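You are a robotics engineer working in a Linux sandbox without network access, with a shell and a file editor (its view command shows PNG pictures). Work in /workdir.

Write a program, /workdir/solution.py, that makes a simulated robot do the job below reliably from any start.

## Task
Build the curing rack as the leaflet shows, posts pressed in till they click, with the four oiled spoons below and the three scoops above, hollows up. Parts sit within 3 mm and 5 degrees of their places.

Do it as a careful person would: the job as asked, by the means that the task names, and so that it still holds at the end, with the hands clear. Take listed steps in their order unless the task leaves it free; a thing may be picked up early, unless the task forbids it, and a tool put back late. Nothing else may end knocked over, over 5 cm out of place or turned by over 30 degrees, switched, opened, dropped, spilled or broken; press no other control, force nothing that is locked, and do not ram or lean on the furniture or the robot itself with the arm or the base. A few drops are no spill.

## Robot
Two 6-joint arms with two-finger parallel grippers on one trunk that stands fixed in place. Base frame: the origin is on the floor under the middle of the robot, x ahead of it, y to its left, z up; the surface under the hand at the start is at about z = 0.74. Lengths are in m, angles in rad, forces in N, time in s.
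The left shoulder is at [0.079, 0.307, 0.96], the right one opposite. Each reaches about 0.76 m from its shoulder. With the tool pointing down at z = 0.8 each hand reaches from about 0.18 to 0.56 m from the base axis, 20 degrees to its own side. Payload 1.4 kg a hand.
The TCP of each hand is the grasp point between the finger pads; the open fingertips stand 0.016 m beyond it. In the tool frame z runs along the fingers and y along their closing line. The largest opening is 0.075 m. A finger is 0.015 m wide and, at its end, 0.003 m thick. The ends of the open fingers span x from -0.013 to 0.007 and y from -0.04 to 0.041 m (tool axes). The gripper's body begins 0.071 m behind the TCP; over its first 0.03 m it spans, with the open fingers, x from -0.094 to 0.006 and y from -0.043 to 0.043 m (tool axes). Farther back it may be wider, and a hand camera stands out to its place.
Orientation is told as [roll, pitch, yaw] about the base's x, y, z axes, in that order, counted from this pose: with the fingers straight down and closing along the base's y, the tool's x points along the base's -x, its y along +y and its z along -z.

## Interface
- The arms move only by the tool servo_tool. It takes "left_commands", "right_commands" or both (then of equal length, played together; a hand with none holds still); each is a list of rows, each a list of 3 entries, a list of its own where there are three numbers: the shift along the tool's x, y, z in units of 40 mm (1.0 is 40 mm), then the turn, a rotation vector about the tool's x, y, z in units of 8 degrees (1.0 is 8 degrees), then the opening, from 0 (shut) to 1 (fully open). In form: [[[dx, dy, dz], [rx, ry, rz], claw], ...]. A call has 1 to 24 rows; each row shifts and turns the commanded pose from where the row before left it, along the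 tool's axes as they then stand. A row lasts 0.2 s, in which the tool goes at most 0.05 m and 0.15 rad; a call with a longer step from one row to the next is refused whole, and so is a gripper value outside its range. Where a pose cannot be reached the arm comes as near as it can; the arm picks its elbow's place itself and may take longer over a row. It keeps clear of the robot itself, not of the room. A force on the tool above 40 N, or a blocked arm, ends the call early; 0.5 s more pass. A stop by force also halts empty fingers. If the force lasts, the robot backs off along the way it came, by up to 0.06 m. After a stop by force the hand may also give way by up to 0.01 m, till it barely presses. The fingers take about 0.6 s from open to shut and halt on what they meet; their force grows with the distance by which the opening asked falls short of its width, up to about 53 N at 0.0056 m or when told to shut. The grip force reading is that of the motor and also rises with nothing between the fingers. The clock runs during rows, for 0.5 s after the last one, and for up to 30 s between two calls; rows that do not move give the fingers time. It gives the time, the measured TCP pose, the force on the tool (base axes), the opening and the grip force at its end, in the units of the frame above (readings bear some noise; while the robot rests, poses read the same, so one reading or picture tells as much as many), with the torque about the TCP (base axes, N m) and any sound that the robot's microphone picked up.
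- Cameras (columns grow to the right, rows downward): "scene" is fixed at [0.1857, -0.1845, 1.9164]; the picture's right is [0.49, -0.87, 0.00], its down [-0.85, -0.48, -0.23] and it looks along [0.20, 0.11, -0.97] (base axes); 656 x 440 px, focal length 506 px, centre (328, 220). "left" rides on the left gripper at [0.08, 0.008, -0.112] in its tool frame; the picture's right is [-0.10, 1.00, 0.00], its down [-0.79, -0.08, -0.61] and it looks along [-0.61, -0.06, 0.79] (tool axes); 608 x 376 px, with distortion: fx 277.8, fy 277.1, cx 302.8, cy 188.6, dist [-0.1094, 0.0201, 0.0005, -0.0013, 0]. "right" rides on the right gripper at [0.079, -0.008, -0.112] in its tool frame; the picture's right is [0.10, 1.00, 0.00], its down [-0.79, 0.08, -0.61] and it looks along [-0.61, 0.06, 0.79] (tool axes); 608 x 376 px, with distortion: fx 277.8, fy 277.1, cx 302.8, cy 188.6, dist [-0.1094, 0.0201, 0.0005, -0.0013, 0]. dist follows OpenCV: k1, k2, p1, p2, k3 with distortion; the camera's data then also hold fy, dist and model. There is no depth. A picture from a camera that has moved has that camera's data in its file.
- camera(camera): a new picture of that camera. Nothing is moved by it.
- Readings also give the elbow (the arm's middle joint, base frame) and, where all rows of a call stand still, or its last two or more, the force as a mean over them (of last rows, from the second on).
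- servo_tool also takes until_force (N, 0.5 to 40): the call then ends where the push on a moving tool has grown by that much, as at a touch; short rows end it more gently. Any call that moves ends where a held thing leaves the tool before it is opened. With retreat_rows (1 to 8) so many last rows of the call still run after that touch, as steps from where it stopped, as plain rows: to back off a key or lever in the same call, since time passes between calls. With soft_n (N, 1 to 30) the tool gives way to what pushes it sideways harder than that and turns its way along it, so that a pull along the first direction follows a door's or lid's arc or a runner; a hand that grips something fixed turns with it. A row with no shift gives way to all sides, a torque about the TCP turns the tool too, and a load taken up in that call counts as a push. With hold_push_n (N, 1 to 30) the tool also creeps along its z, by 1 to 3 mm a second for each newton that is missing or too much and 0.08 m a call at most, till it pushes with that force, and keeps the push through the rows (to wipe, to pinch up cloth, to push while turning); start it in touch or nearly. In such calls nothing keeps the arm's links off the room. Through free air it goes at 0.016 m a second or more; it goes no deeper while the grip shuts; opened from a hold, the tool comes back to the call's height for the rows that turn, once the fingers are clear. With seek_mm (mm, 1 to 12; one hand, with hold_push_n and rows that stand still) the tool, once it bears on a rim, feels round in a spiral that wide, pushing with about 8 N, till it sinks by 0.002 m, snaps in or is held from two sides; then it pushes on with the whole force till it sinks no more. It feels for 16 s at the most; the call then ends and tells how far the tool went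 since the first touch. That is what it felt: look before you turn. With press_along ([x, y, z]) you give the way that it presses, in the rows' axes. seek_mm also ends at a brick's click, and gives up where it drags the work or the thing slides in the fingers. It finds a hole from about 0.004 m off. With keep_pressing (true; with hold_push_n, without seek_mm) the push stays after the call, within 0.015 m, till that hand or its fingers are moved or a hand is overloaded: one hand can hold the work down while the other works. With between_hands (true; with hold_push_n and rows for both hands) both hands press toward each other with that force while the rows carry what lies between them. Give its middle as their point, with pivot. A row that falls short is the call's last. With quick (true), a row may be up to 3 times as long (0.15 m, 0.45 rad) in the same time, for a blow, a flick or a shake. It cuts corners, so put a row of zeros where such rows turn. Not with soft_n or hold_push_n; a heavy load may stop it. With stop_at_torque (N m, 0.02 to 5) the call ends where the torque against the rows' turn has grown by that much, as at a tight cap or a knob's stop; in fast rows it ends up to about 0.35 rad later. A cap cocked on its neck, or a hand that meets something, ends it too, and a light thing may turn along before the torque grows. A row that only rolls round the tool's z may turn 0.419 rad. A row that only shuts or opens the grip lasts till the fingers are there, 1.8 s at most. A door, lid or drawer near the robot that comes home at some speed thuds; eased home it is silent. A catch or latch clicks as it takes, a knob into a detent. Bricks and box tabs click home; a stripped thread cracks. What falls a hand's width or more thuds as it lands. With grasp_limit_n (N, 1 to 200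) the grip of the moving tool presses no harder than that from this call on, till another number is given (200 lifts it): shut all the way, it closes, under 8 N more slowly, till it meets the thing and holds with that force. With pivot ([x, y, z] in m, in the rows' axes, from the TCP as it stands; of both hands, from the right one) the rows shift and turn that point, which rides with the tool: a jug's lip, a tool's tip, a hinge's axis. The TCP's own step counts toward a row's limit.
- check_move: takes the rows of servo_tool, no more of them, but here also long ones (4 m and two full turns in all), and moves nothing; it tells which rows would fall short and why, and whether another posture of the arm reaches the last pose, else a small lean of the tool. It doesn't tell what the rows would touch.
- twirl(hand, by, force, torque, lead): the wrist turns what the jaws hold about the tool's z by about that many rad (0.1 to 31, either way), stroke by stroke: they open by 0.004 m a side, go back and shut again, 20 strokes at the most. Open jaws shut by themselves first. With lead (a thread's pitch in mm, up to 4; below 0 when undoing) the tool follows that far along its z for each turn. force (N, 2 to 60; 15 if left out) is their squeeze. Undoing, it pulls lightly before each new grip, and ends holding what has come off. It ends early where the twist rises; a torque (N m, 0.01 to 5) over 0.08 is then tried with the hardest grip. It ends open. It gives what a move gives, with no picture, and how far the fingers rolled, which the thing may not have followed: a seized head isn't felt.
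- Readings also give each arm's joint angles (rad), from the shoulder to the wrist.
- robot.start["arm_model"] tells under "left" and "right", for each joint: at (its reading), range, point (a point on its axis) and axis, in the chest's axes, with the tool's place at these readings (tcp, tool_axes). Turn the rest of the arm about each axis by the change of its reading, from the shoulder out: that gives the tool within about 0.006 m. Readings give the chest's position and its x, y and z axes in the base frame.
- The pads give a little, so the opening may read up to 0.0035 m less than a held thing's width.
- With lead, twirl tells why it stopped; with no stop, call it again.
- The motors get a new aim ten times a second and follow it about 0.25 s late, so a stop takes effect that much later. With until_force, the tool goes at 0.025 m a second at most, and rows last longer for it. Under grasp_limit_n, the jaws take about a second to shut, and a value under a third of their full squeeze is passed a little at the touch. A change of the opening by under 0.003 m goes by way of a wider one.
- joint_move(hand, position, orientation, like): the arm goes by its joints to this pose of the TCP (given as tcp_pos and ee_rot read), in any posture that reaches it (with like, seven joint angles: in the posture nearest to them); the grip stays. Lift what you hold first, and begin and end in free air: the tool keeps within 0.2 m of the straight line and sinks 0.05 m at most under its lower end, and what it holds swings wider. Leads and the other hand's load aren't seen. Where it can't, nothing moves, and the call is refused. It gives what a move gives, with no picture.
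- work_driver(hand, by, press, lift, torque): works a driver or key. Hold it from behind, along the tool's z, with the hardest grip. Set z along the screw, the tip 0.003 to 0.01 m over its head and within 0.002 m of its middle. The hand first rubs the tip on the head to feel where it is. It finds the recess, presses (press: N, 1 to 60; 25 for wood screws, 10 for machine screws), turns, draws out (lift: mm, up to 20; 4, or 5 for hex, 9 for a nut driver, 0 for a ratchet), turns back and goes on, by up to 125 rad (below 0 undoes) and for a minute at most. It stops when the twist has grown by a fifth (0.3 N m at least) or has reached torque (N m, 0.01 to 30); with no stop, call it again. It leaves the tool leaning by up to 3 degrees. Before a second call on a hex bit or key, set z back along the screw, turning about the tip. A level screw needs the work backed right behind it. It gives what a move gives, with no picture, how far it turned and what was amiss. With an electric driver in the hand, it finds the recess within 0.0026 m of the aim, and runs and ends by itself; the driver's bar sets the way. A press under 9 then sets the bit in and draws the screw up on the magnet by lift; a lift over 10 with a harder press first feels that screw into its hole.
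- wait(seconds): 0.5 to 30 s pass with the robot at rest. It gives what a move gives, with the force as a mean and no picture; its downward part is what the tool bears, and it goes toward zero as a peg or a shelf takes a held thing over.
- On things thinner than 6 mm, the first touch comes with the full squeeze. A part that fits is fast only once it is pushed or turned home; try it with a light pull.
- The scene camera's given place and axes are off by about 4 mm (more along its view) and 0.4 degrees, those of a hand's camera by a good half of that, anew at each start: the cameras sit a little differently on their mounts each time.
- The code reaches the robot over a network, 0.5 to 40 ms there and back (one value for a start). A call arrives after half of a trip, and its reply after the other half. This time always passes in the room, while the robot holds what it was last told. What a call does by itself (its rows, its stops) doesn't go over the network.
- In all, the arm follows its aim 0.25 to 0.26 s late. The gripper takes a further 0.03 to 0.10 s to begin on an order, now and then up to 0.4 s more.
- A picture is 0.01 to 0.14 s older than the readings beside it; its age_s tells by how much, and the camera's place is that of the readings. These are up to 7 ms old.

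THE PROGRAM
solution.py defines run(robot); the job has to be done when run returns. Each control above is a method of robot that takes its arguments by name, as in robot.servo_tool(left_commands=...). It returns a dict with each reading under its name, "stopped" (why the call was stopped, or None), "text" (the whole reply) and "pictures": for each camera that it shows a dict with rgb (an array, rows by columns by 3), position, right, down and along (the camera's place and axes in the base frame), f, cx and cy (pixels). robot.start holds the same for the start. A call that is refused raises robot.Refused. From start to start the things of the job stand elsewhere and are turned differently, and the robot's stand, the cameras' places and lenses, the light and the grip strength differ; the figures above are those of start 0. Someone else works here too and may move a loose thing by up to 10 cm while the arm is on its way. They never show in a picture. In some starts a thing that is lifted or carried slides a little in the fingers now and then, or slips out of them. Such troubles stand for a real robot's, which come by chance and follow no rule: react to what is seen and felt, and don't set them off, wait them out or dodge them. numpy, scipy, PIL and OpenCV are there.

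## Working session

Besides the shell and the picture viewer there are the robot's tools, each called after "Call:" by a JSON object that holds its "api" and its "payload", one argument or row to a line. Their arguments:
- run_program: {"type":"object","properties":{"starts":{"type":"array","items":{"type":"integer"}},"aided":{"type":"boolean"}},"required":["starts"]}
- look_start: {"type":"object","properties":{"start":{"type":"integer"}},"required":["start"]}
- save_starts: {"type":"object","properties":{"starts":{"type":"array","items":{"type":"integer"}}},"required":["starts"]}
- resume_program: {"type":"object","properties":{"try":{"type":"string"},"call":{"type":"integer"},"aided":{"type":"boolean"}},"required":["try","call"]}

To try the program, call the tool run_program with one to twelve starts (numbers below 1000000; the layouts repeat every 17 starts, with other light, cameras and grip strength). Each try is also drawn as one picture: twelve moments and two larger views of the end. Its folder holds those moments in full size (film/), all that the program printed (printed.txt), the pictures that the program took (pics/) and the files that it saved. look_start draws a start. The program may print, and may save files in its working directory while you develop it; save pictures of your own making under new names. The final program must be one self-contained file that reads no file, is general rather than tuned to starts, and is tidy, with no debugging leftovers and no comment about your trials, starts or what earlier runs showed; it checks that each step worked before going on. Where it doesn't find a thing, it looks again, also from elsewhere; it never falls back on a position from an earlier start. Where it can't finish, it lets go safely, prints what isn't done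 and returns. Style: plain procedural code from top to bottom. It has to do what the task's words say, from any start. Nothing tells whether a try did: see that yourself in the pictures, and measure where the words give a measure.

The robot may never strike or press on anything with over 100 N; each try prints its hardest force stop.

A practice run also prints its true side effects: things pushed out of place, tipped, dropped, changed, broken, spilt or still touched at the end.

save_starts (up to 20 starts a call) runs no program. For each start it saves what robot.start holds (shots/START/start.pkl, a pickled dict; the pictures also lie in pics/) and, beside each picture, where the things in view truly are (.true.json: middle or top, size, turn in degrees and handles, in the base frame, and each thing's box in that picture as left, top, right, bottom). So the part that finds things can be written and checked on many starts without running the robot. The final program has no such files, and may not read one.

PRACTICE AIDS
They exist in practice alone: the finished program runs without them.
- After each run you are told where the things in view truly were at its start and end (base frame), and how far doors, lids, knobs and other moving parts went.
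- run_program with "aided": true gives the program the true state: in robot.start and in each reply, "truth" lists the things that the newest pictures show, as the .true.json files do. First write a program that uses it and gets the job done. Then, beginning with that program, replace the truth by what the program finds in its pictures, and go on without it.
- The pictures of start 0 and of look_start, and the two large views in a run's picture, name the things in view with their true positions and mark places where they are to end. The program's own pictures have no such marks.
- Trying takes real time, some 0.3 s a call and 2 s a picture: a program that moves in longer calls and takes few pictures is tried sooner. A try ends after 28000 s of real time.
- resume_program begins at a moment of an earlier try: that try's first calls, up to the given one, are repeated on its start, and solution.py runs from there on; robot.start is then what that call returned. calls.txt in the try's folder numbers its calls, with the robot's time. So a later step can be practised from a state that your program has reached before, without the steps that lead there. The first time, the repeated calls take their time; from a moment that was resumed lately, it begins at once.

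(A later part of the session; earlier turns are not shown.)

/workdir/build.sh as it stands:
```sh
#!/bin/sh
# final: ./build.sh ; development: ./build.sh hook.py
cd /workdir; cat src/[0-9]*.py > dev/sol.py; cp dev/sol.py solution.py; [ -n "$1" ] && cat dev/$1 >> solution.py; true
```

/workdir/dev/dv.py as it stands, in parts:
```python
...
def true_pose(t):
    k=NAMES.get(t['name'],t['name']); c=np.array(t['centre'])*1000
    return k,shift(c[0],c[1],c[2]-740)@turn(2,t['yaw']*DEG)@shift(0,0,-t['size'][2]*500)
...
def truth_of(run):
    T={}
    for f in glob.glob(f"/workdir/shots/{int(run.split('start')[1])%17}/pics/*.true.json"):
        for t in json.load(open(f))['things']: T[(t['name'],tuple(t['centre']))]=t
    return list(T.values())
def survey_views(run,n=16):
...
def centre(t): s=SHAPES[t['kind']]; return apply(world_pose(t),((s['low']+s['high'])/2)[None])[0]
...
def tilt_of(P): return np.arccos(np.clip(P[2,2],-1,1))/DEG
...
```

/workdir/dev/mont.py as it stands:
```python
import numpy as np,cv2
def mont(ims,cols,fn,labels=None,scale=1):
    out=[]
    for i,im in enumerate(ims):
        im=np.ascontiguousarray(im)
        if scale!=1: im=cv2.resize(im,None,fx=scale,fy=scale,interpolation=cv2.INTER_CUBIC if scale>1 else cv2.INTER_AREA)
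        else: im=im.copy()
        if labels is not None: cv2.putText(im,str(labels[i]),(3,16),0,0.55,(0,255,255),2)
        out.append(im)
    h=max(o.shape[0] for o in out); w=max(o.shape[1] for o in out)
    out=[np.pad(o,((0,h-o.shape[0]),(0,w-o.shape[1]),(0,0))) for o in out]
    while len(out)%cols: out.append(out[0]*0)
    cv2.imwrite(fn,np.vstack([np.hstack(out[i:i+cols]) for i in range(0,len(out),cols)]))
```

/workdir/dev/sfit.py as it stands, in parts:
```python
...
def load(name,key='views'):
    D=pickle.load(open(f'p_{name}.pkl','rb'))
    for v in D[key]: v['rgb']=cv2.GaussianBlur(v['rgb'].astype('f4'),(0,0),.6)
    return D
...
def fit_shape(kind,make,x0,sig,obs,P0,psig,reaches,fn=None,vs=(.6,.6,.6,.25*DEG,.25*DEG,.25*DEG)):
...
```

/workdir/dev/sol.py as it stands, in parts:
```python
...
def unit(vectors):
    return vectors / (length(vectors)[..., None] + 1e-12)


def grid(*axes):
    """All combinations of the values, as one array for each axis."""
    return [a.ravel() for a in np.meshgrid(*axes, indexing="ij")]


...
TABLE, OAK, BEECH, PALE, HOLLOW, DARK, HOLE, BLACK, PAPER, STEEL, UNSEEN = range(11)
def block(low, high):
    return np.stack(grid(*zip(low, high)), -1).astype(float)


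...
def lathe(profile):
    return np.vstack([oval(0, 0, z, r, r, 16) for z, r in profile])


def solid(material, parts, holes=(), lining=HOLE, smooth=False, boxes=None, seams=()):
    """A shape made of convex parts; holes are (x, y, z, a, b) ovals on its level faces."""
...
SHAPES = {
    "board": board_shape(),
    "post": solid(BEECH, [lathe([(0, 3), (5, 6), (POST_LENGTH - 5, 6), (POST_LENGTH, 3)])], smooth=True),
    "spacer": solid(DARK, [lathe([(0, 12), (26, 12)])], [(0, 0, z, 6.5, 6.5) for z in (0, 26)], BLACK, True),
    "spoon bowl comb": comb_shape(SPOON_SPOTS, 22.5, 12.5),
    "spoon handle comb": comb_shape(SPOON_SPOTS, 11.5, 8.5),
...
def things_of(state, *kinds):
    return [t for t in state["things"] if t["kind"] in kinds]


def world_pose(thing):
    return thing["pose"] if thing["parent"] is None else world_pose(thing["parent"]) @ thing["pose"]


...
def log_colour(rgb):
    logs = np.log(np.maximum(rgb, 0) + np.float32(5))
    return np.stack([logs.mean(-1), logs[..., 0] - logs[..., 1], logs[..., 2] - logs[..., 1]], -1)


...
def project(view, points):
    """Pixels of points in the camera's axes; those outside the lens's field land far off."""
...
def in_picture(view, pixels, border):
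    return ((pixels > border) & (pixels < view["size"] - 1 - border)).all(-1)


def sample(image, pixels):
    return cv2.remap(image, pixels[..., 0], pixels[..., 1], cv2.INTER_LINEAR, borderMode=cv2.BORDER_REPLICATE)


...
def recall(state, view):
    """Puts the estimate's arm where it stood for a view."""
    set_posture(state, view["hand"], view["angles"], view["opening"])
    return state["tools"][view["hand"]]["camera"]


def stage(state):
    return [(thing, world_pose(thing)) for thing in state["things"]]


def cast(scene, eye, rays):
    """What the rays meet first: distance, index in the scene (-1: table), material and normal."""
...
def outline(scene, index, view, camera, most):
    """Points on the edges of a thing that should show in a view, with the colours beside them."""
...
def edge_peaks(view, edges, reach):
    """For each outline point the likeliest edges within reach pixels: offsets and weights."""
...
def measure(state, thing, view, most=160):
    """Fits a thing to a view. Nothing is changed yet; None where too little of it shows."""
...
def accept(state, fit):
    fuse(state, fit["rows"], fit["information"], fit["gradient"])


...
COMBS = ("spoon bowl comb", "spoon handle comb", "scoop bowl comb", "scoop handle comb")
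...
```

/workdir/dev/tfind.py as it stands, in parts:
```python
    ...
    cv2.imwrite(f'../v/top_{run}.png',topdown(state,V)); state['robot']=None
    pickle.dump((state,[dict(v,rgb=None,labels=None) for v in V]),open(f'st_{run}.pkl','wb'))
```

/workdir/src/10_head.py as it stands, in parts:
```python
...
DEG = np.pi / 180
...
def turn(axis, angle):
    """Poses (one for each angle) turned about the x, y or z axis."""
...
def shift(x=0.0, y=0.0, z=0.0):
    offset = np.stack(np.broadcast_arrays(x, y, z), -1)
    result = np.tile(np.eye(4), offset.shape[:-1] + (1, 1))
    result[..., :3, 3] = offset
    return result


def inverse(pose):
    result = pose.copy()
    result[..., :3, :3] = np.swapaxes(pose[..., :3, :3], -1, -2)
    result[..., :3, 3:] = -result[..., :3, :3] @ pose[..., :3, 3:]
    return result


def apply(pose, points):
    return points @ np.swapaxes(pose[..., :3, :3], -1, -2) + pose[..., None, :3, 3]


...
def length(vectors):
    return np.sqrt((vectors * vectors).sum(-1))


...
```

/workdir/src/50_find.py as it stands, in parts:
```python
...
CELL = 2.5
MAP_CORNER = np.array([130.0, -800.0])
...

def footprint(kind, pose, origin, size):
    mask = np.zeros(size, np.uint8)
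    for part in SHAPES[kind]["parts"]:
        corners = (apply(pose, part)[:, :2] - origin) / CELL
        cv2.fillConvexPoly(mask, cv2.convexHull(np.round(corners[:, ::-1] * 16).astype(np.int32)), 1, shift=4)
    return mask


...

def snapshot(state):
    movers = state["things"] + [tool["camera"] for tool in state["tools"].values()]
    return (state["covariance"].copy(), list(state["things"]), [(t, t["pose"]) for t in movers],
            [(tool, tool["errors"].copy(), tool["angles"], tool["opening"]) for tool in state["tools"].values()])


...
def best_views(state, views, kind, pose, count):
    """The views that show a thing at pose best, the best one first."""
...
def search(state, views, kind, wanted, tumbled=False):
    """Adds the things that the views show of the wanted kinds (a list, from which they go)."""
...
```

```bash
cd /workdir; python - <<'E'
p='src/10_head.py'; s=open(p).read()
s=s.replace('''np.sqrt((vectors * vectors).sum(-1))''','''np.sqrt(np.einsum("...i,...i", vectors, vectors))''')
open(p,'w').write(s)
p='src/50_find.py'; s=open(p).read()
old=s[s.index('def footprint('):s.index('def snapshot(')]
new='''def footprint(kind, pose, origin, size, cell=CELL):
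    mask = np.zeros(size, np.uint8)
    for part in SHAPES[kind]["parts"]:
        corners = (apply(pose, part)[:, :2] - origin) / cell
        cv2.fillConvexPoly(mask, cv2.convexHull(np.round(corners[:, ::-1] * 16).astype(np.int32)), 1, shift=4)
    return mask


def candidates(share, kind, attitude, yaws, count, least):
    """The poses at which a thing's footprint best matches a top view, with their scores."""
    radius = length(apply(attitude, SHAPES[kind]["corners"])[:, :2]).max() + 12
    stride = 2 if radius > 110 else 1
    share, cell = cv2.blur(share, (2 * stride - 1,) * 2)[::stride, ::stride], CELL * stride
    half, margin = int(radius / cell) + 1, np.ones((8 // stride + 1,) * 2)
    best, best_yaw = np.zeros((2,) + share.shape, np.float32)
    for yaw in yaws:
        inside = footprint(kind, turn(2, yaw * DEG) @ attitude, -half * cell, (2 * half + 1,) * 2, cell)
        ring = cv2.dilate(inside, margin) - (cv2.dilate(inside, np.ones((3, 3))) if stride == 1 else inside)
        kernel = inside / inside.sum() - ring / ring.sum()
        score = cv2.filter2D(share, -1, kernel.astype(np.float32), borderType=cv2.BORDER_CONSTANT)
        best_yaw[score > best] = yaw
        best = np.maximum(best, score)
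    peaks = np.argwhere((best == cv2.dilate(best, margin)) & (best > least))
    found = [(best[i, j], shift(*MAP_CORNER + cell * np.array([i, j])) @ turn(2, best_yaw[i, j] * DEG))
             for i, j in peaks]
    return sorted(found, key=lambda f: -f[0])[:count]


'''
s=s.replace(old,new)
open(p,'w').write(s)
E
./build.sh; cd dev; cat > dbg.py <<'E'
from dv import *
def load_st(run):
    state,V0=pickle.load(open(f'st_{run}.pkl','rb')); _,V=survey_views(run); return state,V
def crop(state,v,P,kind,size=(400,300),pad=1.6):
    cam=world_pose(recall(state,v)); px=project(v,apply(inverse(cam)@P,SHAPES[kind]['corners'])); px=px[px[:,0]>-999]; px=np.clip(px,0,v['size']); lo,hi=px.min(0),px.max(0)
    s=min(6,(np.array(size)/(hi-lo+10)).min()/pad); o=(lo+hi)/2-np.array(size)/2/s
    im=cv2.warpAffine(v['rgb'].astype('u1')[:,:,::-1],np.array([[1/s,0,o[0]],[0,1/s,o[1]]]),size,flags=cv2.INTER_CUBIC|cv2.WARP_INVERSE_MAP)
    sc=stage(state)
    for i in range(len(sc)):
        e=outline(sc,i,v,cam,200)
        if e is None: continue
        pl,w=edge_peaks(v,e,3)
        for p,k in zip(e['pixels'],(w*np.exp(-.5*(pl/.8)**2)).max(1)): cv2.circle(im,tuple(int(x) for x in np.round((p-o)*s*8)),10,(255,80,0) if k>.4 else (0,0,255),-1,cv2.LINE_AA,3)
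    return im
E
cat > t11.py <<'E'
from dbg import *
ims=[]
for n,kind in ((41,'scoop bowl comb'),(38,'spoon'),(38,'scoop'),(40,'scoop'),(35,'spacer')):
    run=f'006_start{n}'; state,V=load_st(run)
    for t in truth_of(run):
        k,P=true_pose(t)
        if k==kind and min([length(centre(x)[:2]-P[:2,3]) for x in things_of(state,k)]+[99])>25:
            f=search(state,V,kind,[kind]); print(n,kind,P[:3,3],t['yaw'],t['tilt'],len(f),[(round(float(r[2]),2),round(float(r[3]),2),r[4][:3,3].round()) for r in state['debug'] if length(r[4][:2,3]-P[:2,3])<60])
            for v in best_views(state,V,k,P,3): ims.append(crop(state,v,P,k))
mont(ims,3,'../v/a.png')
E
python t11.py
```

```text
41 scoop bowl comb [ 443. -322.    0.] -160.0 0 1 [(0.31, 0.77, array([ 445., -319.,    0.]))]
38 spoon [348. 173.  14.] -3.0 0 1 [(0.77, 0.52, array([345., 169.,  11.])), (0.77, 0.51, array([345., 170.,  10.])), (0.77, 0.35, array([345., 165.,   9.]))]
38 scoop [611. 411.   0.] -86.0 0 0 []
40 scoop [587. 477.   8.] -77.0 27 1 [(0.74, 0.59, array([585., 478.,   0.])), (0.74, 0.31, array([593., 480.,   8.])), (0.74, 0.56, array([584., 478.,   0.]))]
35 spacer [248. 139.   0.] 26.0 0 1 [(0.65, 0.74, array([252., 138.,  -0.]))]
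```

View /workdir/v/a.png

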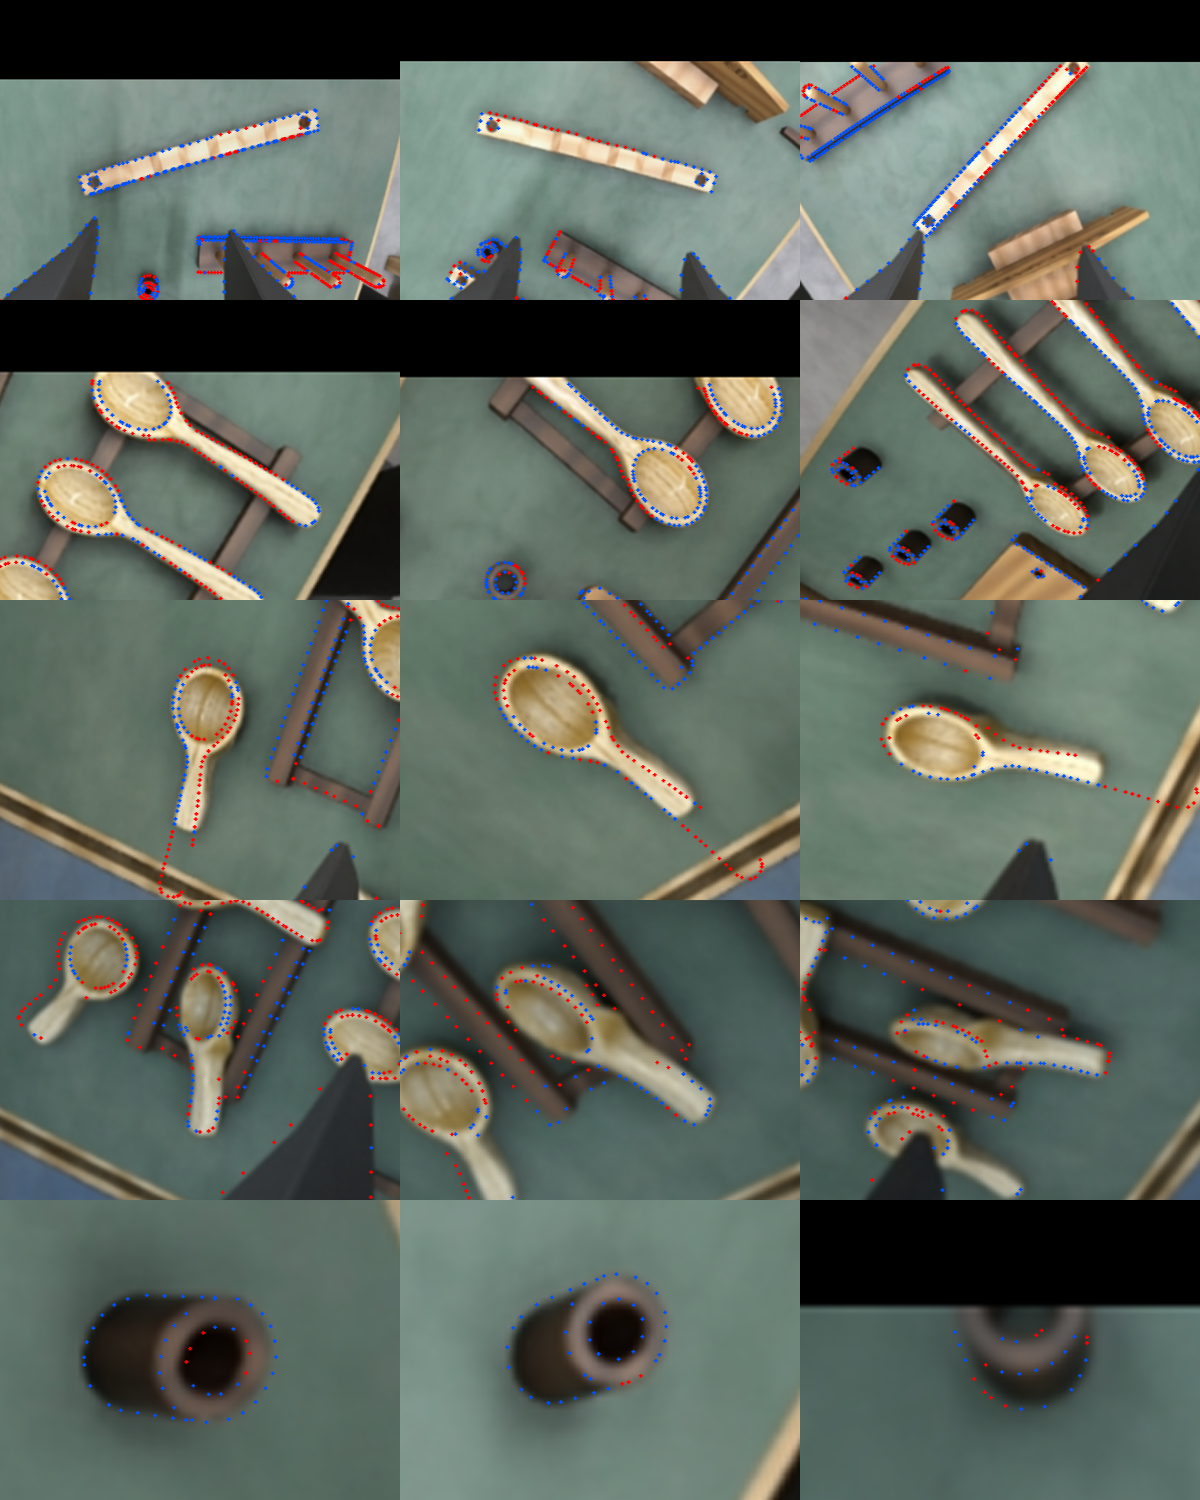

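```bash
cd /workdir/dev; cat > t12.py <<'E'
from dbg import *
ims=[]
for n,kind in ((34,'holder'),(39,'holder'),(38,'holder'),(36,'scoop rest'),(39,'spoon rest')):
    run=f'006_start{n}'; state,V=load_st(run)
    for t in things_of(state,kind):
        for v in best_views(state,V,kind,world_pose(t),2):
            recall(state,v); f=measure(state,t,v); print(n,kind,f['support'].round(2),f['twist'][:3]); accept(state,f); ims.append(crop(state,v,world_pose(t),kind,(700,380),1.3))
mont(ims,2,'../v/a.png')
E
python t12.py
```

```text
34 holder 0.77 [ 0.9   0.82 -0.26]
34 holder 0.76 [ 0.08  1.61 -0.6 ]
39 holder 0.45 [ 1.65 -0.6   0.35]
39 holder 0.67 [-1.78 -0.46 -0.42]
38 holder 0.88 [-1.98 -1.32  0.39]
38 holder 0.87 [-0.2   0.   -0.68]
36 scoop rest 0.77 [1.12 0.63 1.29]
36 scoop rest 0.76 [-0.53  1.32 -0.24]
39 spoon rest 0.62 [0.92 1.69 1.25]
39 spoon rest 0.35 [ 0.89 -0.55  0.94]
```

View /workdir/v/a.png

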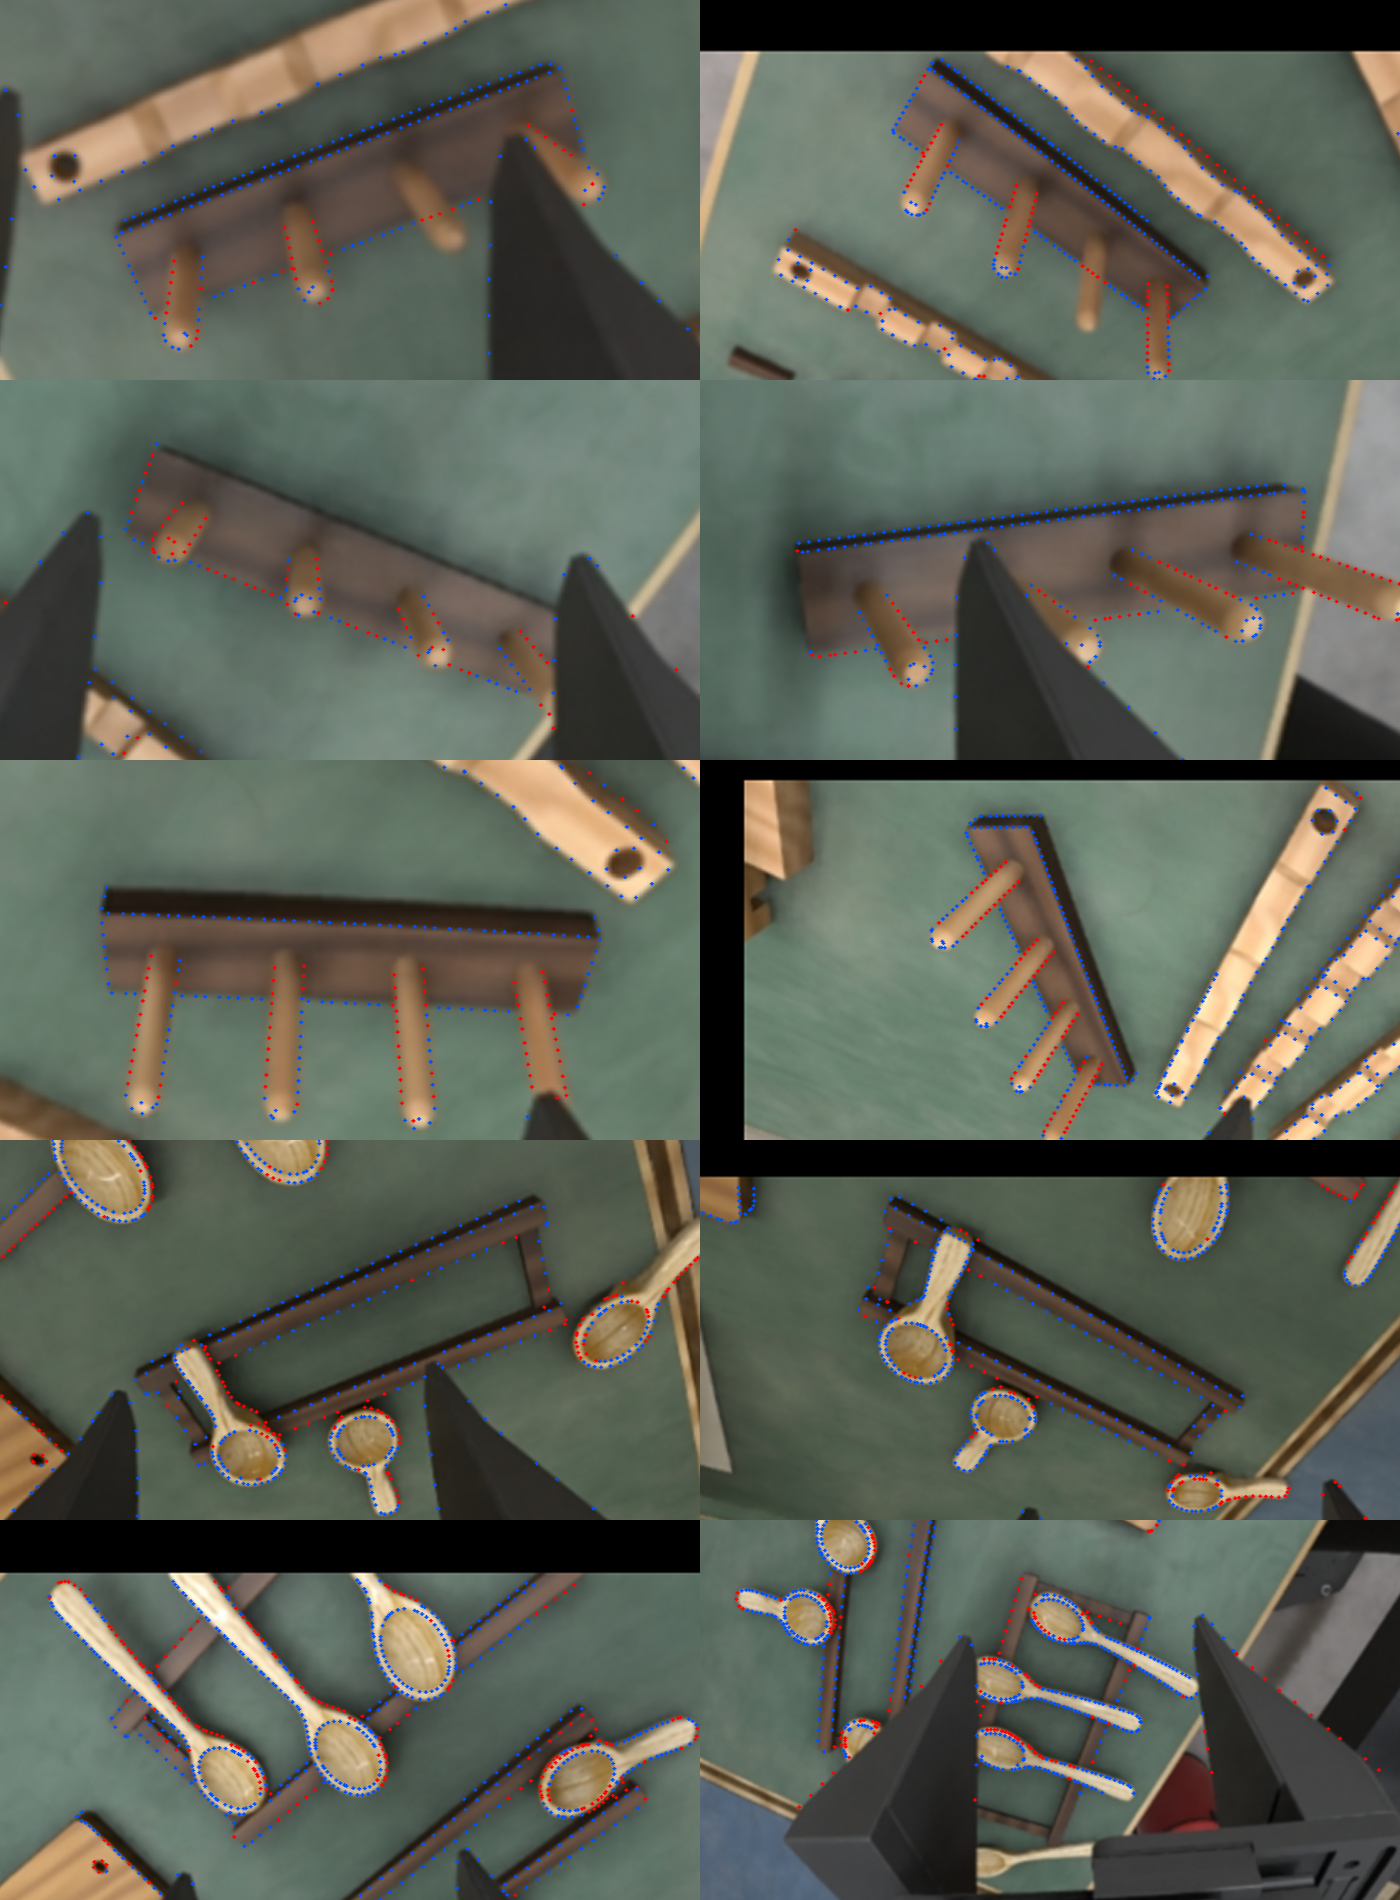

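```bash
cd /workdir/dev; cat > t13.py <<'E'
from dbg import *
from sfit import fit_shape
OBS={k:([],[]) for k in('holder','post','spoon rest','scoop rest')}
for n in (34,35,36,37,38,39,40,41,42):
    run=f'006_start{n}'; state,V=load_st(run)
    for v in V:
        recall(state,v)
        for t in state['things']:
            if t['kind'] in COMBS+('board','spacer','spoon','scoop'):
                f=measure(state,t,v)
                if f and f['support']>.5 and f['shown']>60: accept(state,f)
        v['pose']=world_pose(state['tools'][v['hand']]['camera']); v['scene']=[(dict(kind=t['kind']),P) if t['slot'] or t['parent']['hand']==v['hand'] else None for t,P in stage(state)]
    for i,t in enumerate(state['things']):
        if t['kind'] in OBS:
            o,P=OBS[t['kind']]
            for v in best_views(state,V,t['kind'],world_pose(t),4): o.append((len(P),v,[s for j,s in enumerate(v['scene']) if j!=i and s]))
            P.append(world_pose(t))
    for v in V: v.pop('labels',None); v['rgb']=v['rgb'].astype('f2')
for o,P in OBS.values():
    for c,v,s in o: v['rgb']=v['rgb'].astype('f4')
pickle.dump(OBS,open('obs_small.pkl','wb'))
E
python t13.py; cat > t14.py <<'E'
from dbg import *
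from sfit import fit_shape
OBS=pickle.load(open('obs_small.pkl','rb'))
flat=(5,5,.05,.001,.001,.03)
x,P=fit_shape('post',lambda x:solid(BEECH,[lathe([(0,3),(5,x[0]),(x[1]-x[3],x[0]),(x[1]-x[4],x[5]),(x[1],x[2])])],smooth=True),np.array([5.3,100,2,4.5,1.5,4.2]),np.array([2,5,1,1,.3,.4]),*OBS['post'],(3,3,.01,.02,.02,.001),[5,4,3,3,3],'../v/a.png',vs=(.8,.8,.8,.1*DEG,.1*DEG,.1*DEG)); print(x); print([round(tilt_of(p),1) for p in P],[round(p[2,3],1) for p in P])
x,P=fit_shape('holder',lambda x:solid(DARK,[block((-x[0],-x[1],0),(x[0],x[1],x[2]))]),np.array([100,21,18.]),np.array([5,5,5]),*OBS['holder'],flat,[6,4,3,3]); print(x)
def rest(x):
    g,L,w,h,tx,tw,th=x
    return solid(DARK,[block((-L,y-w,0),(L,y+w,h)) for y in(-g/2,g/2)]+[block((u-tw,w-g/2,0),(u+tw,g/2-w,th)) for u in(-tx,tx)])
for k,g in(('spoon rest',106),('scoop rest',70)):
    x,P=fit_shape(k,rest,np.array([g,134,7,14,124,5,8.]),np.array([5,5,3,3,5,3,3]),*OBS[k],flat,[8,6,4,3,3],'../v/b.png'); print(x)
E
python t14.py
```

```text
post 111 support 0.3813818479296001
[ 5.59 99.52  2.03  5.13  1.45  4.22]
[np.float64(0.1), np.float64(0.1), np.float64(1.1), np.float64(1.0), np.float64(0.7), np.float64(0.6), np.float64(0.8), np.float64(0.3), np.float64(1.0), np.float64(0.8), np.float64(1.3), np.float64(0.5), np.float64(0.0), np.float64(0.4), np.float64(0.3), np.float64(0.3), np.float64(0.4), np.float64(0.6), np.float64(0.1), np.float64(0.7), np.float64(0.5), np.float64(0.9), np.float64(0.6), np.float64(0.6), np.float64(0.2), np.float64(0.4), np.float64(0.0), np.float64(0.2), np.float64(1.0)] [np.float64(4.8), np.float64(4.9), np.float64(5.0), np.float64(4.7), np.float64(4.8), np.float64(4.9), np.float64(4.2), np.float64(4.8), np.float64(4.6), np.float64(4.5), np.float64(4.6), np.float64(4.9), np.float64(4.9), np.float64(5.0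), np.float64(4.4), np.float64(4.2), np.float64(4.1), np.float64(4.8), np.float64(5.1), np.float64(5.1), np.float64(5.1), np.float64(4.8), np.float64(4.6), np.float64(4.7), np.float64(5.0), np.float64(4.8), np.float64(4.8), np.float64(5.0), np.float64(4.4)]
holder 32 support 0.6978651380653709
[100.22  20.24  17.45]
spoon rest 19 support 0.6043103741236779
[107.33 135.29   7.53  13.36 125.25   6.46   5.46]
scoop rest 36 support 0.7073220526083268
[ 70.92 135.56   7.44  12.52 125.05   7.1    3.92]
```

View /workdir/v/a.png

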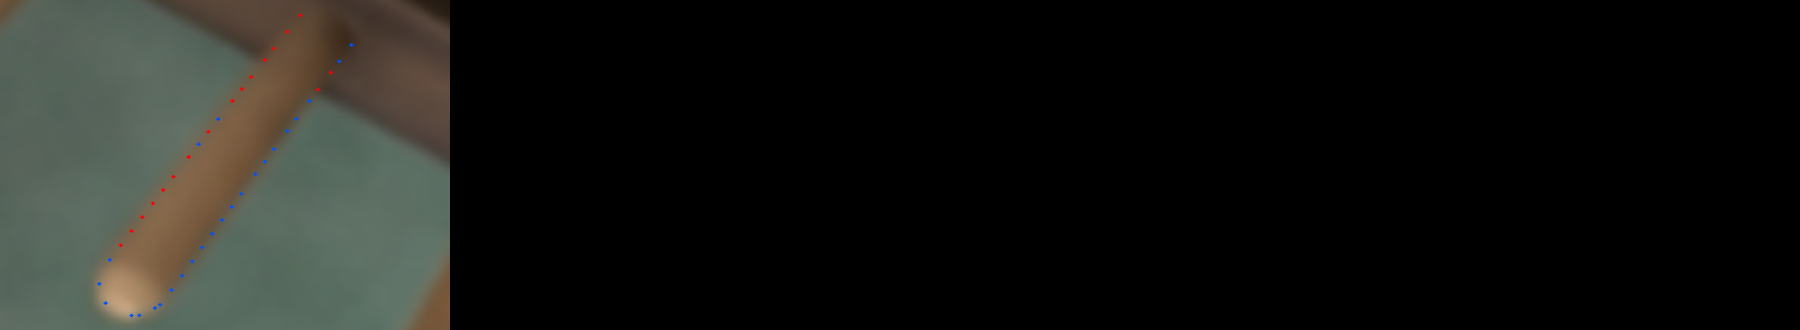

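```bash
cd /workdir/dev; cat > t15.py <<'E'
from dbg import *
OBS=pickle.load(open('obs_small.pkl','rb')); o,P=OBS['post']; ims=[]
import matplotlib; matplotlib.use('Agg'); import matplotlib.pyplot as plt
fig,ax=plt.subplots(4,6,figsize=(18,10)); k=0
for c,v,others in o[::3]:
    eye=apply(inverse(P[c]),v['pose'][None,:3,3])[0]; a=unit(np.cross(eye*[1,1,0],[0,0,1.])); s=np.linspace(-12,12,49)
    pts=s[None,:,None]*a+np.linspace(65,90,10)[:,None,None]*[0,0,1.]
    px=project(v,apply(inverse(v['pose'])@P[c],pts))
    if not in_picture(v,px,2).all(): continue
    hit=cast(others,v['pose'][:3,3],unit(apply(P[c],pts).reshape(-1,3)-v['pose'][:3,3]))[1]
    if (hit>=0).mean()>.05: continue
    pr=sample(v['rgb'],px).mean(0); A=ax.flat[k]
    for j,col in enumerate('rgb'): A.plot(s,pr[:,j],col)
    A.grid(); A.set_title(f"{length(px[0,0]-px[0,-1])/24:.1f}px/mm {(log_colour(pr[24])-v['table']).round(2)} {(log_colour(pr[16])-v['table']).round(2)}",fontsize=9); k+=1
    if k==24: break
plt.tight_layout(); plt.savefig('../v/a.png',dpi=90)
E
python t15.py
```

```text
Traceback (most recent call last):
  File "/workdir/dev/t15.py", line 3, in <module>
    import matplotlib; matplotlib.use('Agg'); import matplotlib.pyplot as plt
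    ^^^^^^^^^^^^^^^^^
ModuleNotFoundError: No module named 'matplotlib'
```

View /workdir/v/a.png

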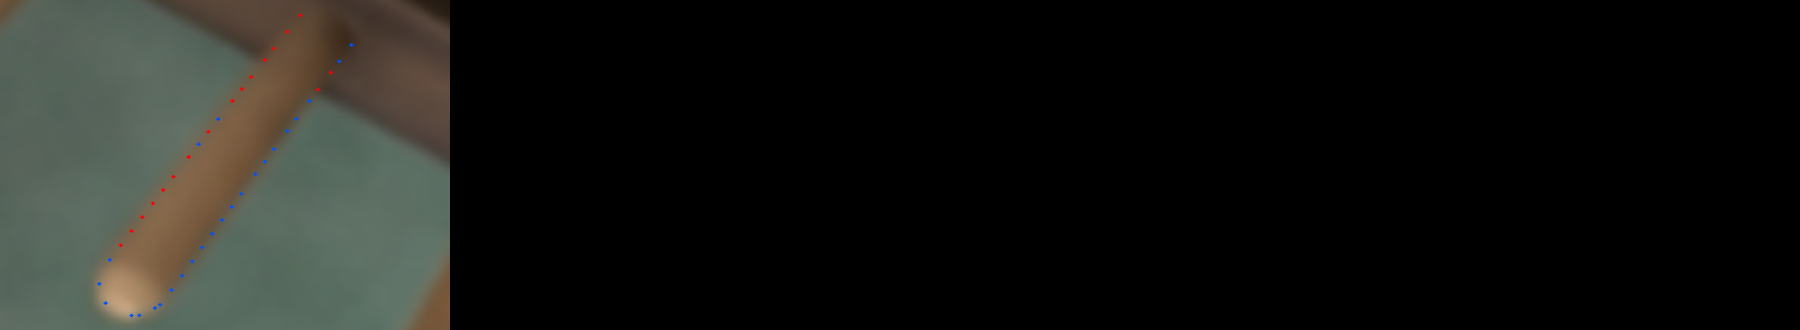

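```bash
cd /workdir/dev; cat > t15.py <<'E'
from dbg import *
OBS=pickle.load(open('obs_small.pkl','rb')); o,P=OBS['post']; ims=[]
for c,v,others in o:
    eye=apply(inverse(P[c]),v['pose'][None,:3,3])[0]; a=unit(np.cross(eye*[1,1,0],[0,0,1.])); s=np.linspace(-12,12,49)
    pts=s[None,:,None]*a+np.linspace(65,90,10)[:,None,None]*[0,0,1.]
    px=project(v,apply(inverse(v['pose'])@P[c],pts))
    if not in_picture(v,px,2).all(): continue
    hit=cast(others,v['pose'][:3,3],unit(apply(P[c],pts).reshape(-1,3)-v['pose'][:3,3]))[1]
    if (hit>=0).mean()>.05: continue
    pr=sample(v['rgb'],px).mean(0); im=np.full((220,290,3),255,'u1')
    for x in(-6,0,6): cv2.line(im,(145+12*x,0),(145+12*x,220),(200,200,200))
    for j,col in enumerate([(0,0,255),(0,160,0),(255,0,0)]): cv2.polylines(im,[np.c_[145+12*s,219-pr[:,j]].astype('i4')],False,col,1,cv2.LINE_AA)
    cv2.polylines(im,[np.c_[145+12*s,160-200*log_colour(pr)[:,1]].astype('i4')],False,(0,0,0),1,cv2.LINE_AA)
    cv2.putText(im,f"{length(px[0,0]-px[0,-1])/24:.1f} {(log_colour(pr[24])-v['table']).round(2)}",(2,12),0,.4,(0,0,0)); ims.append(im)
mont(ims[::max(1,len(ims)//20)][:20],5,'../v/a.png')
E
python t15.py
```

```text
(no output)
```

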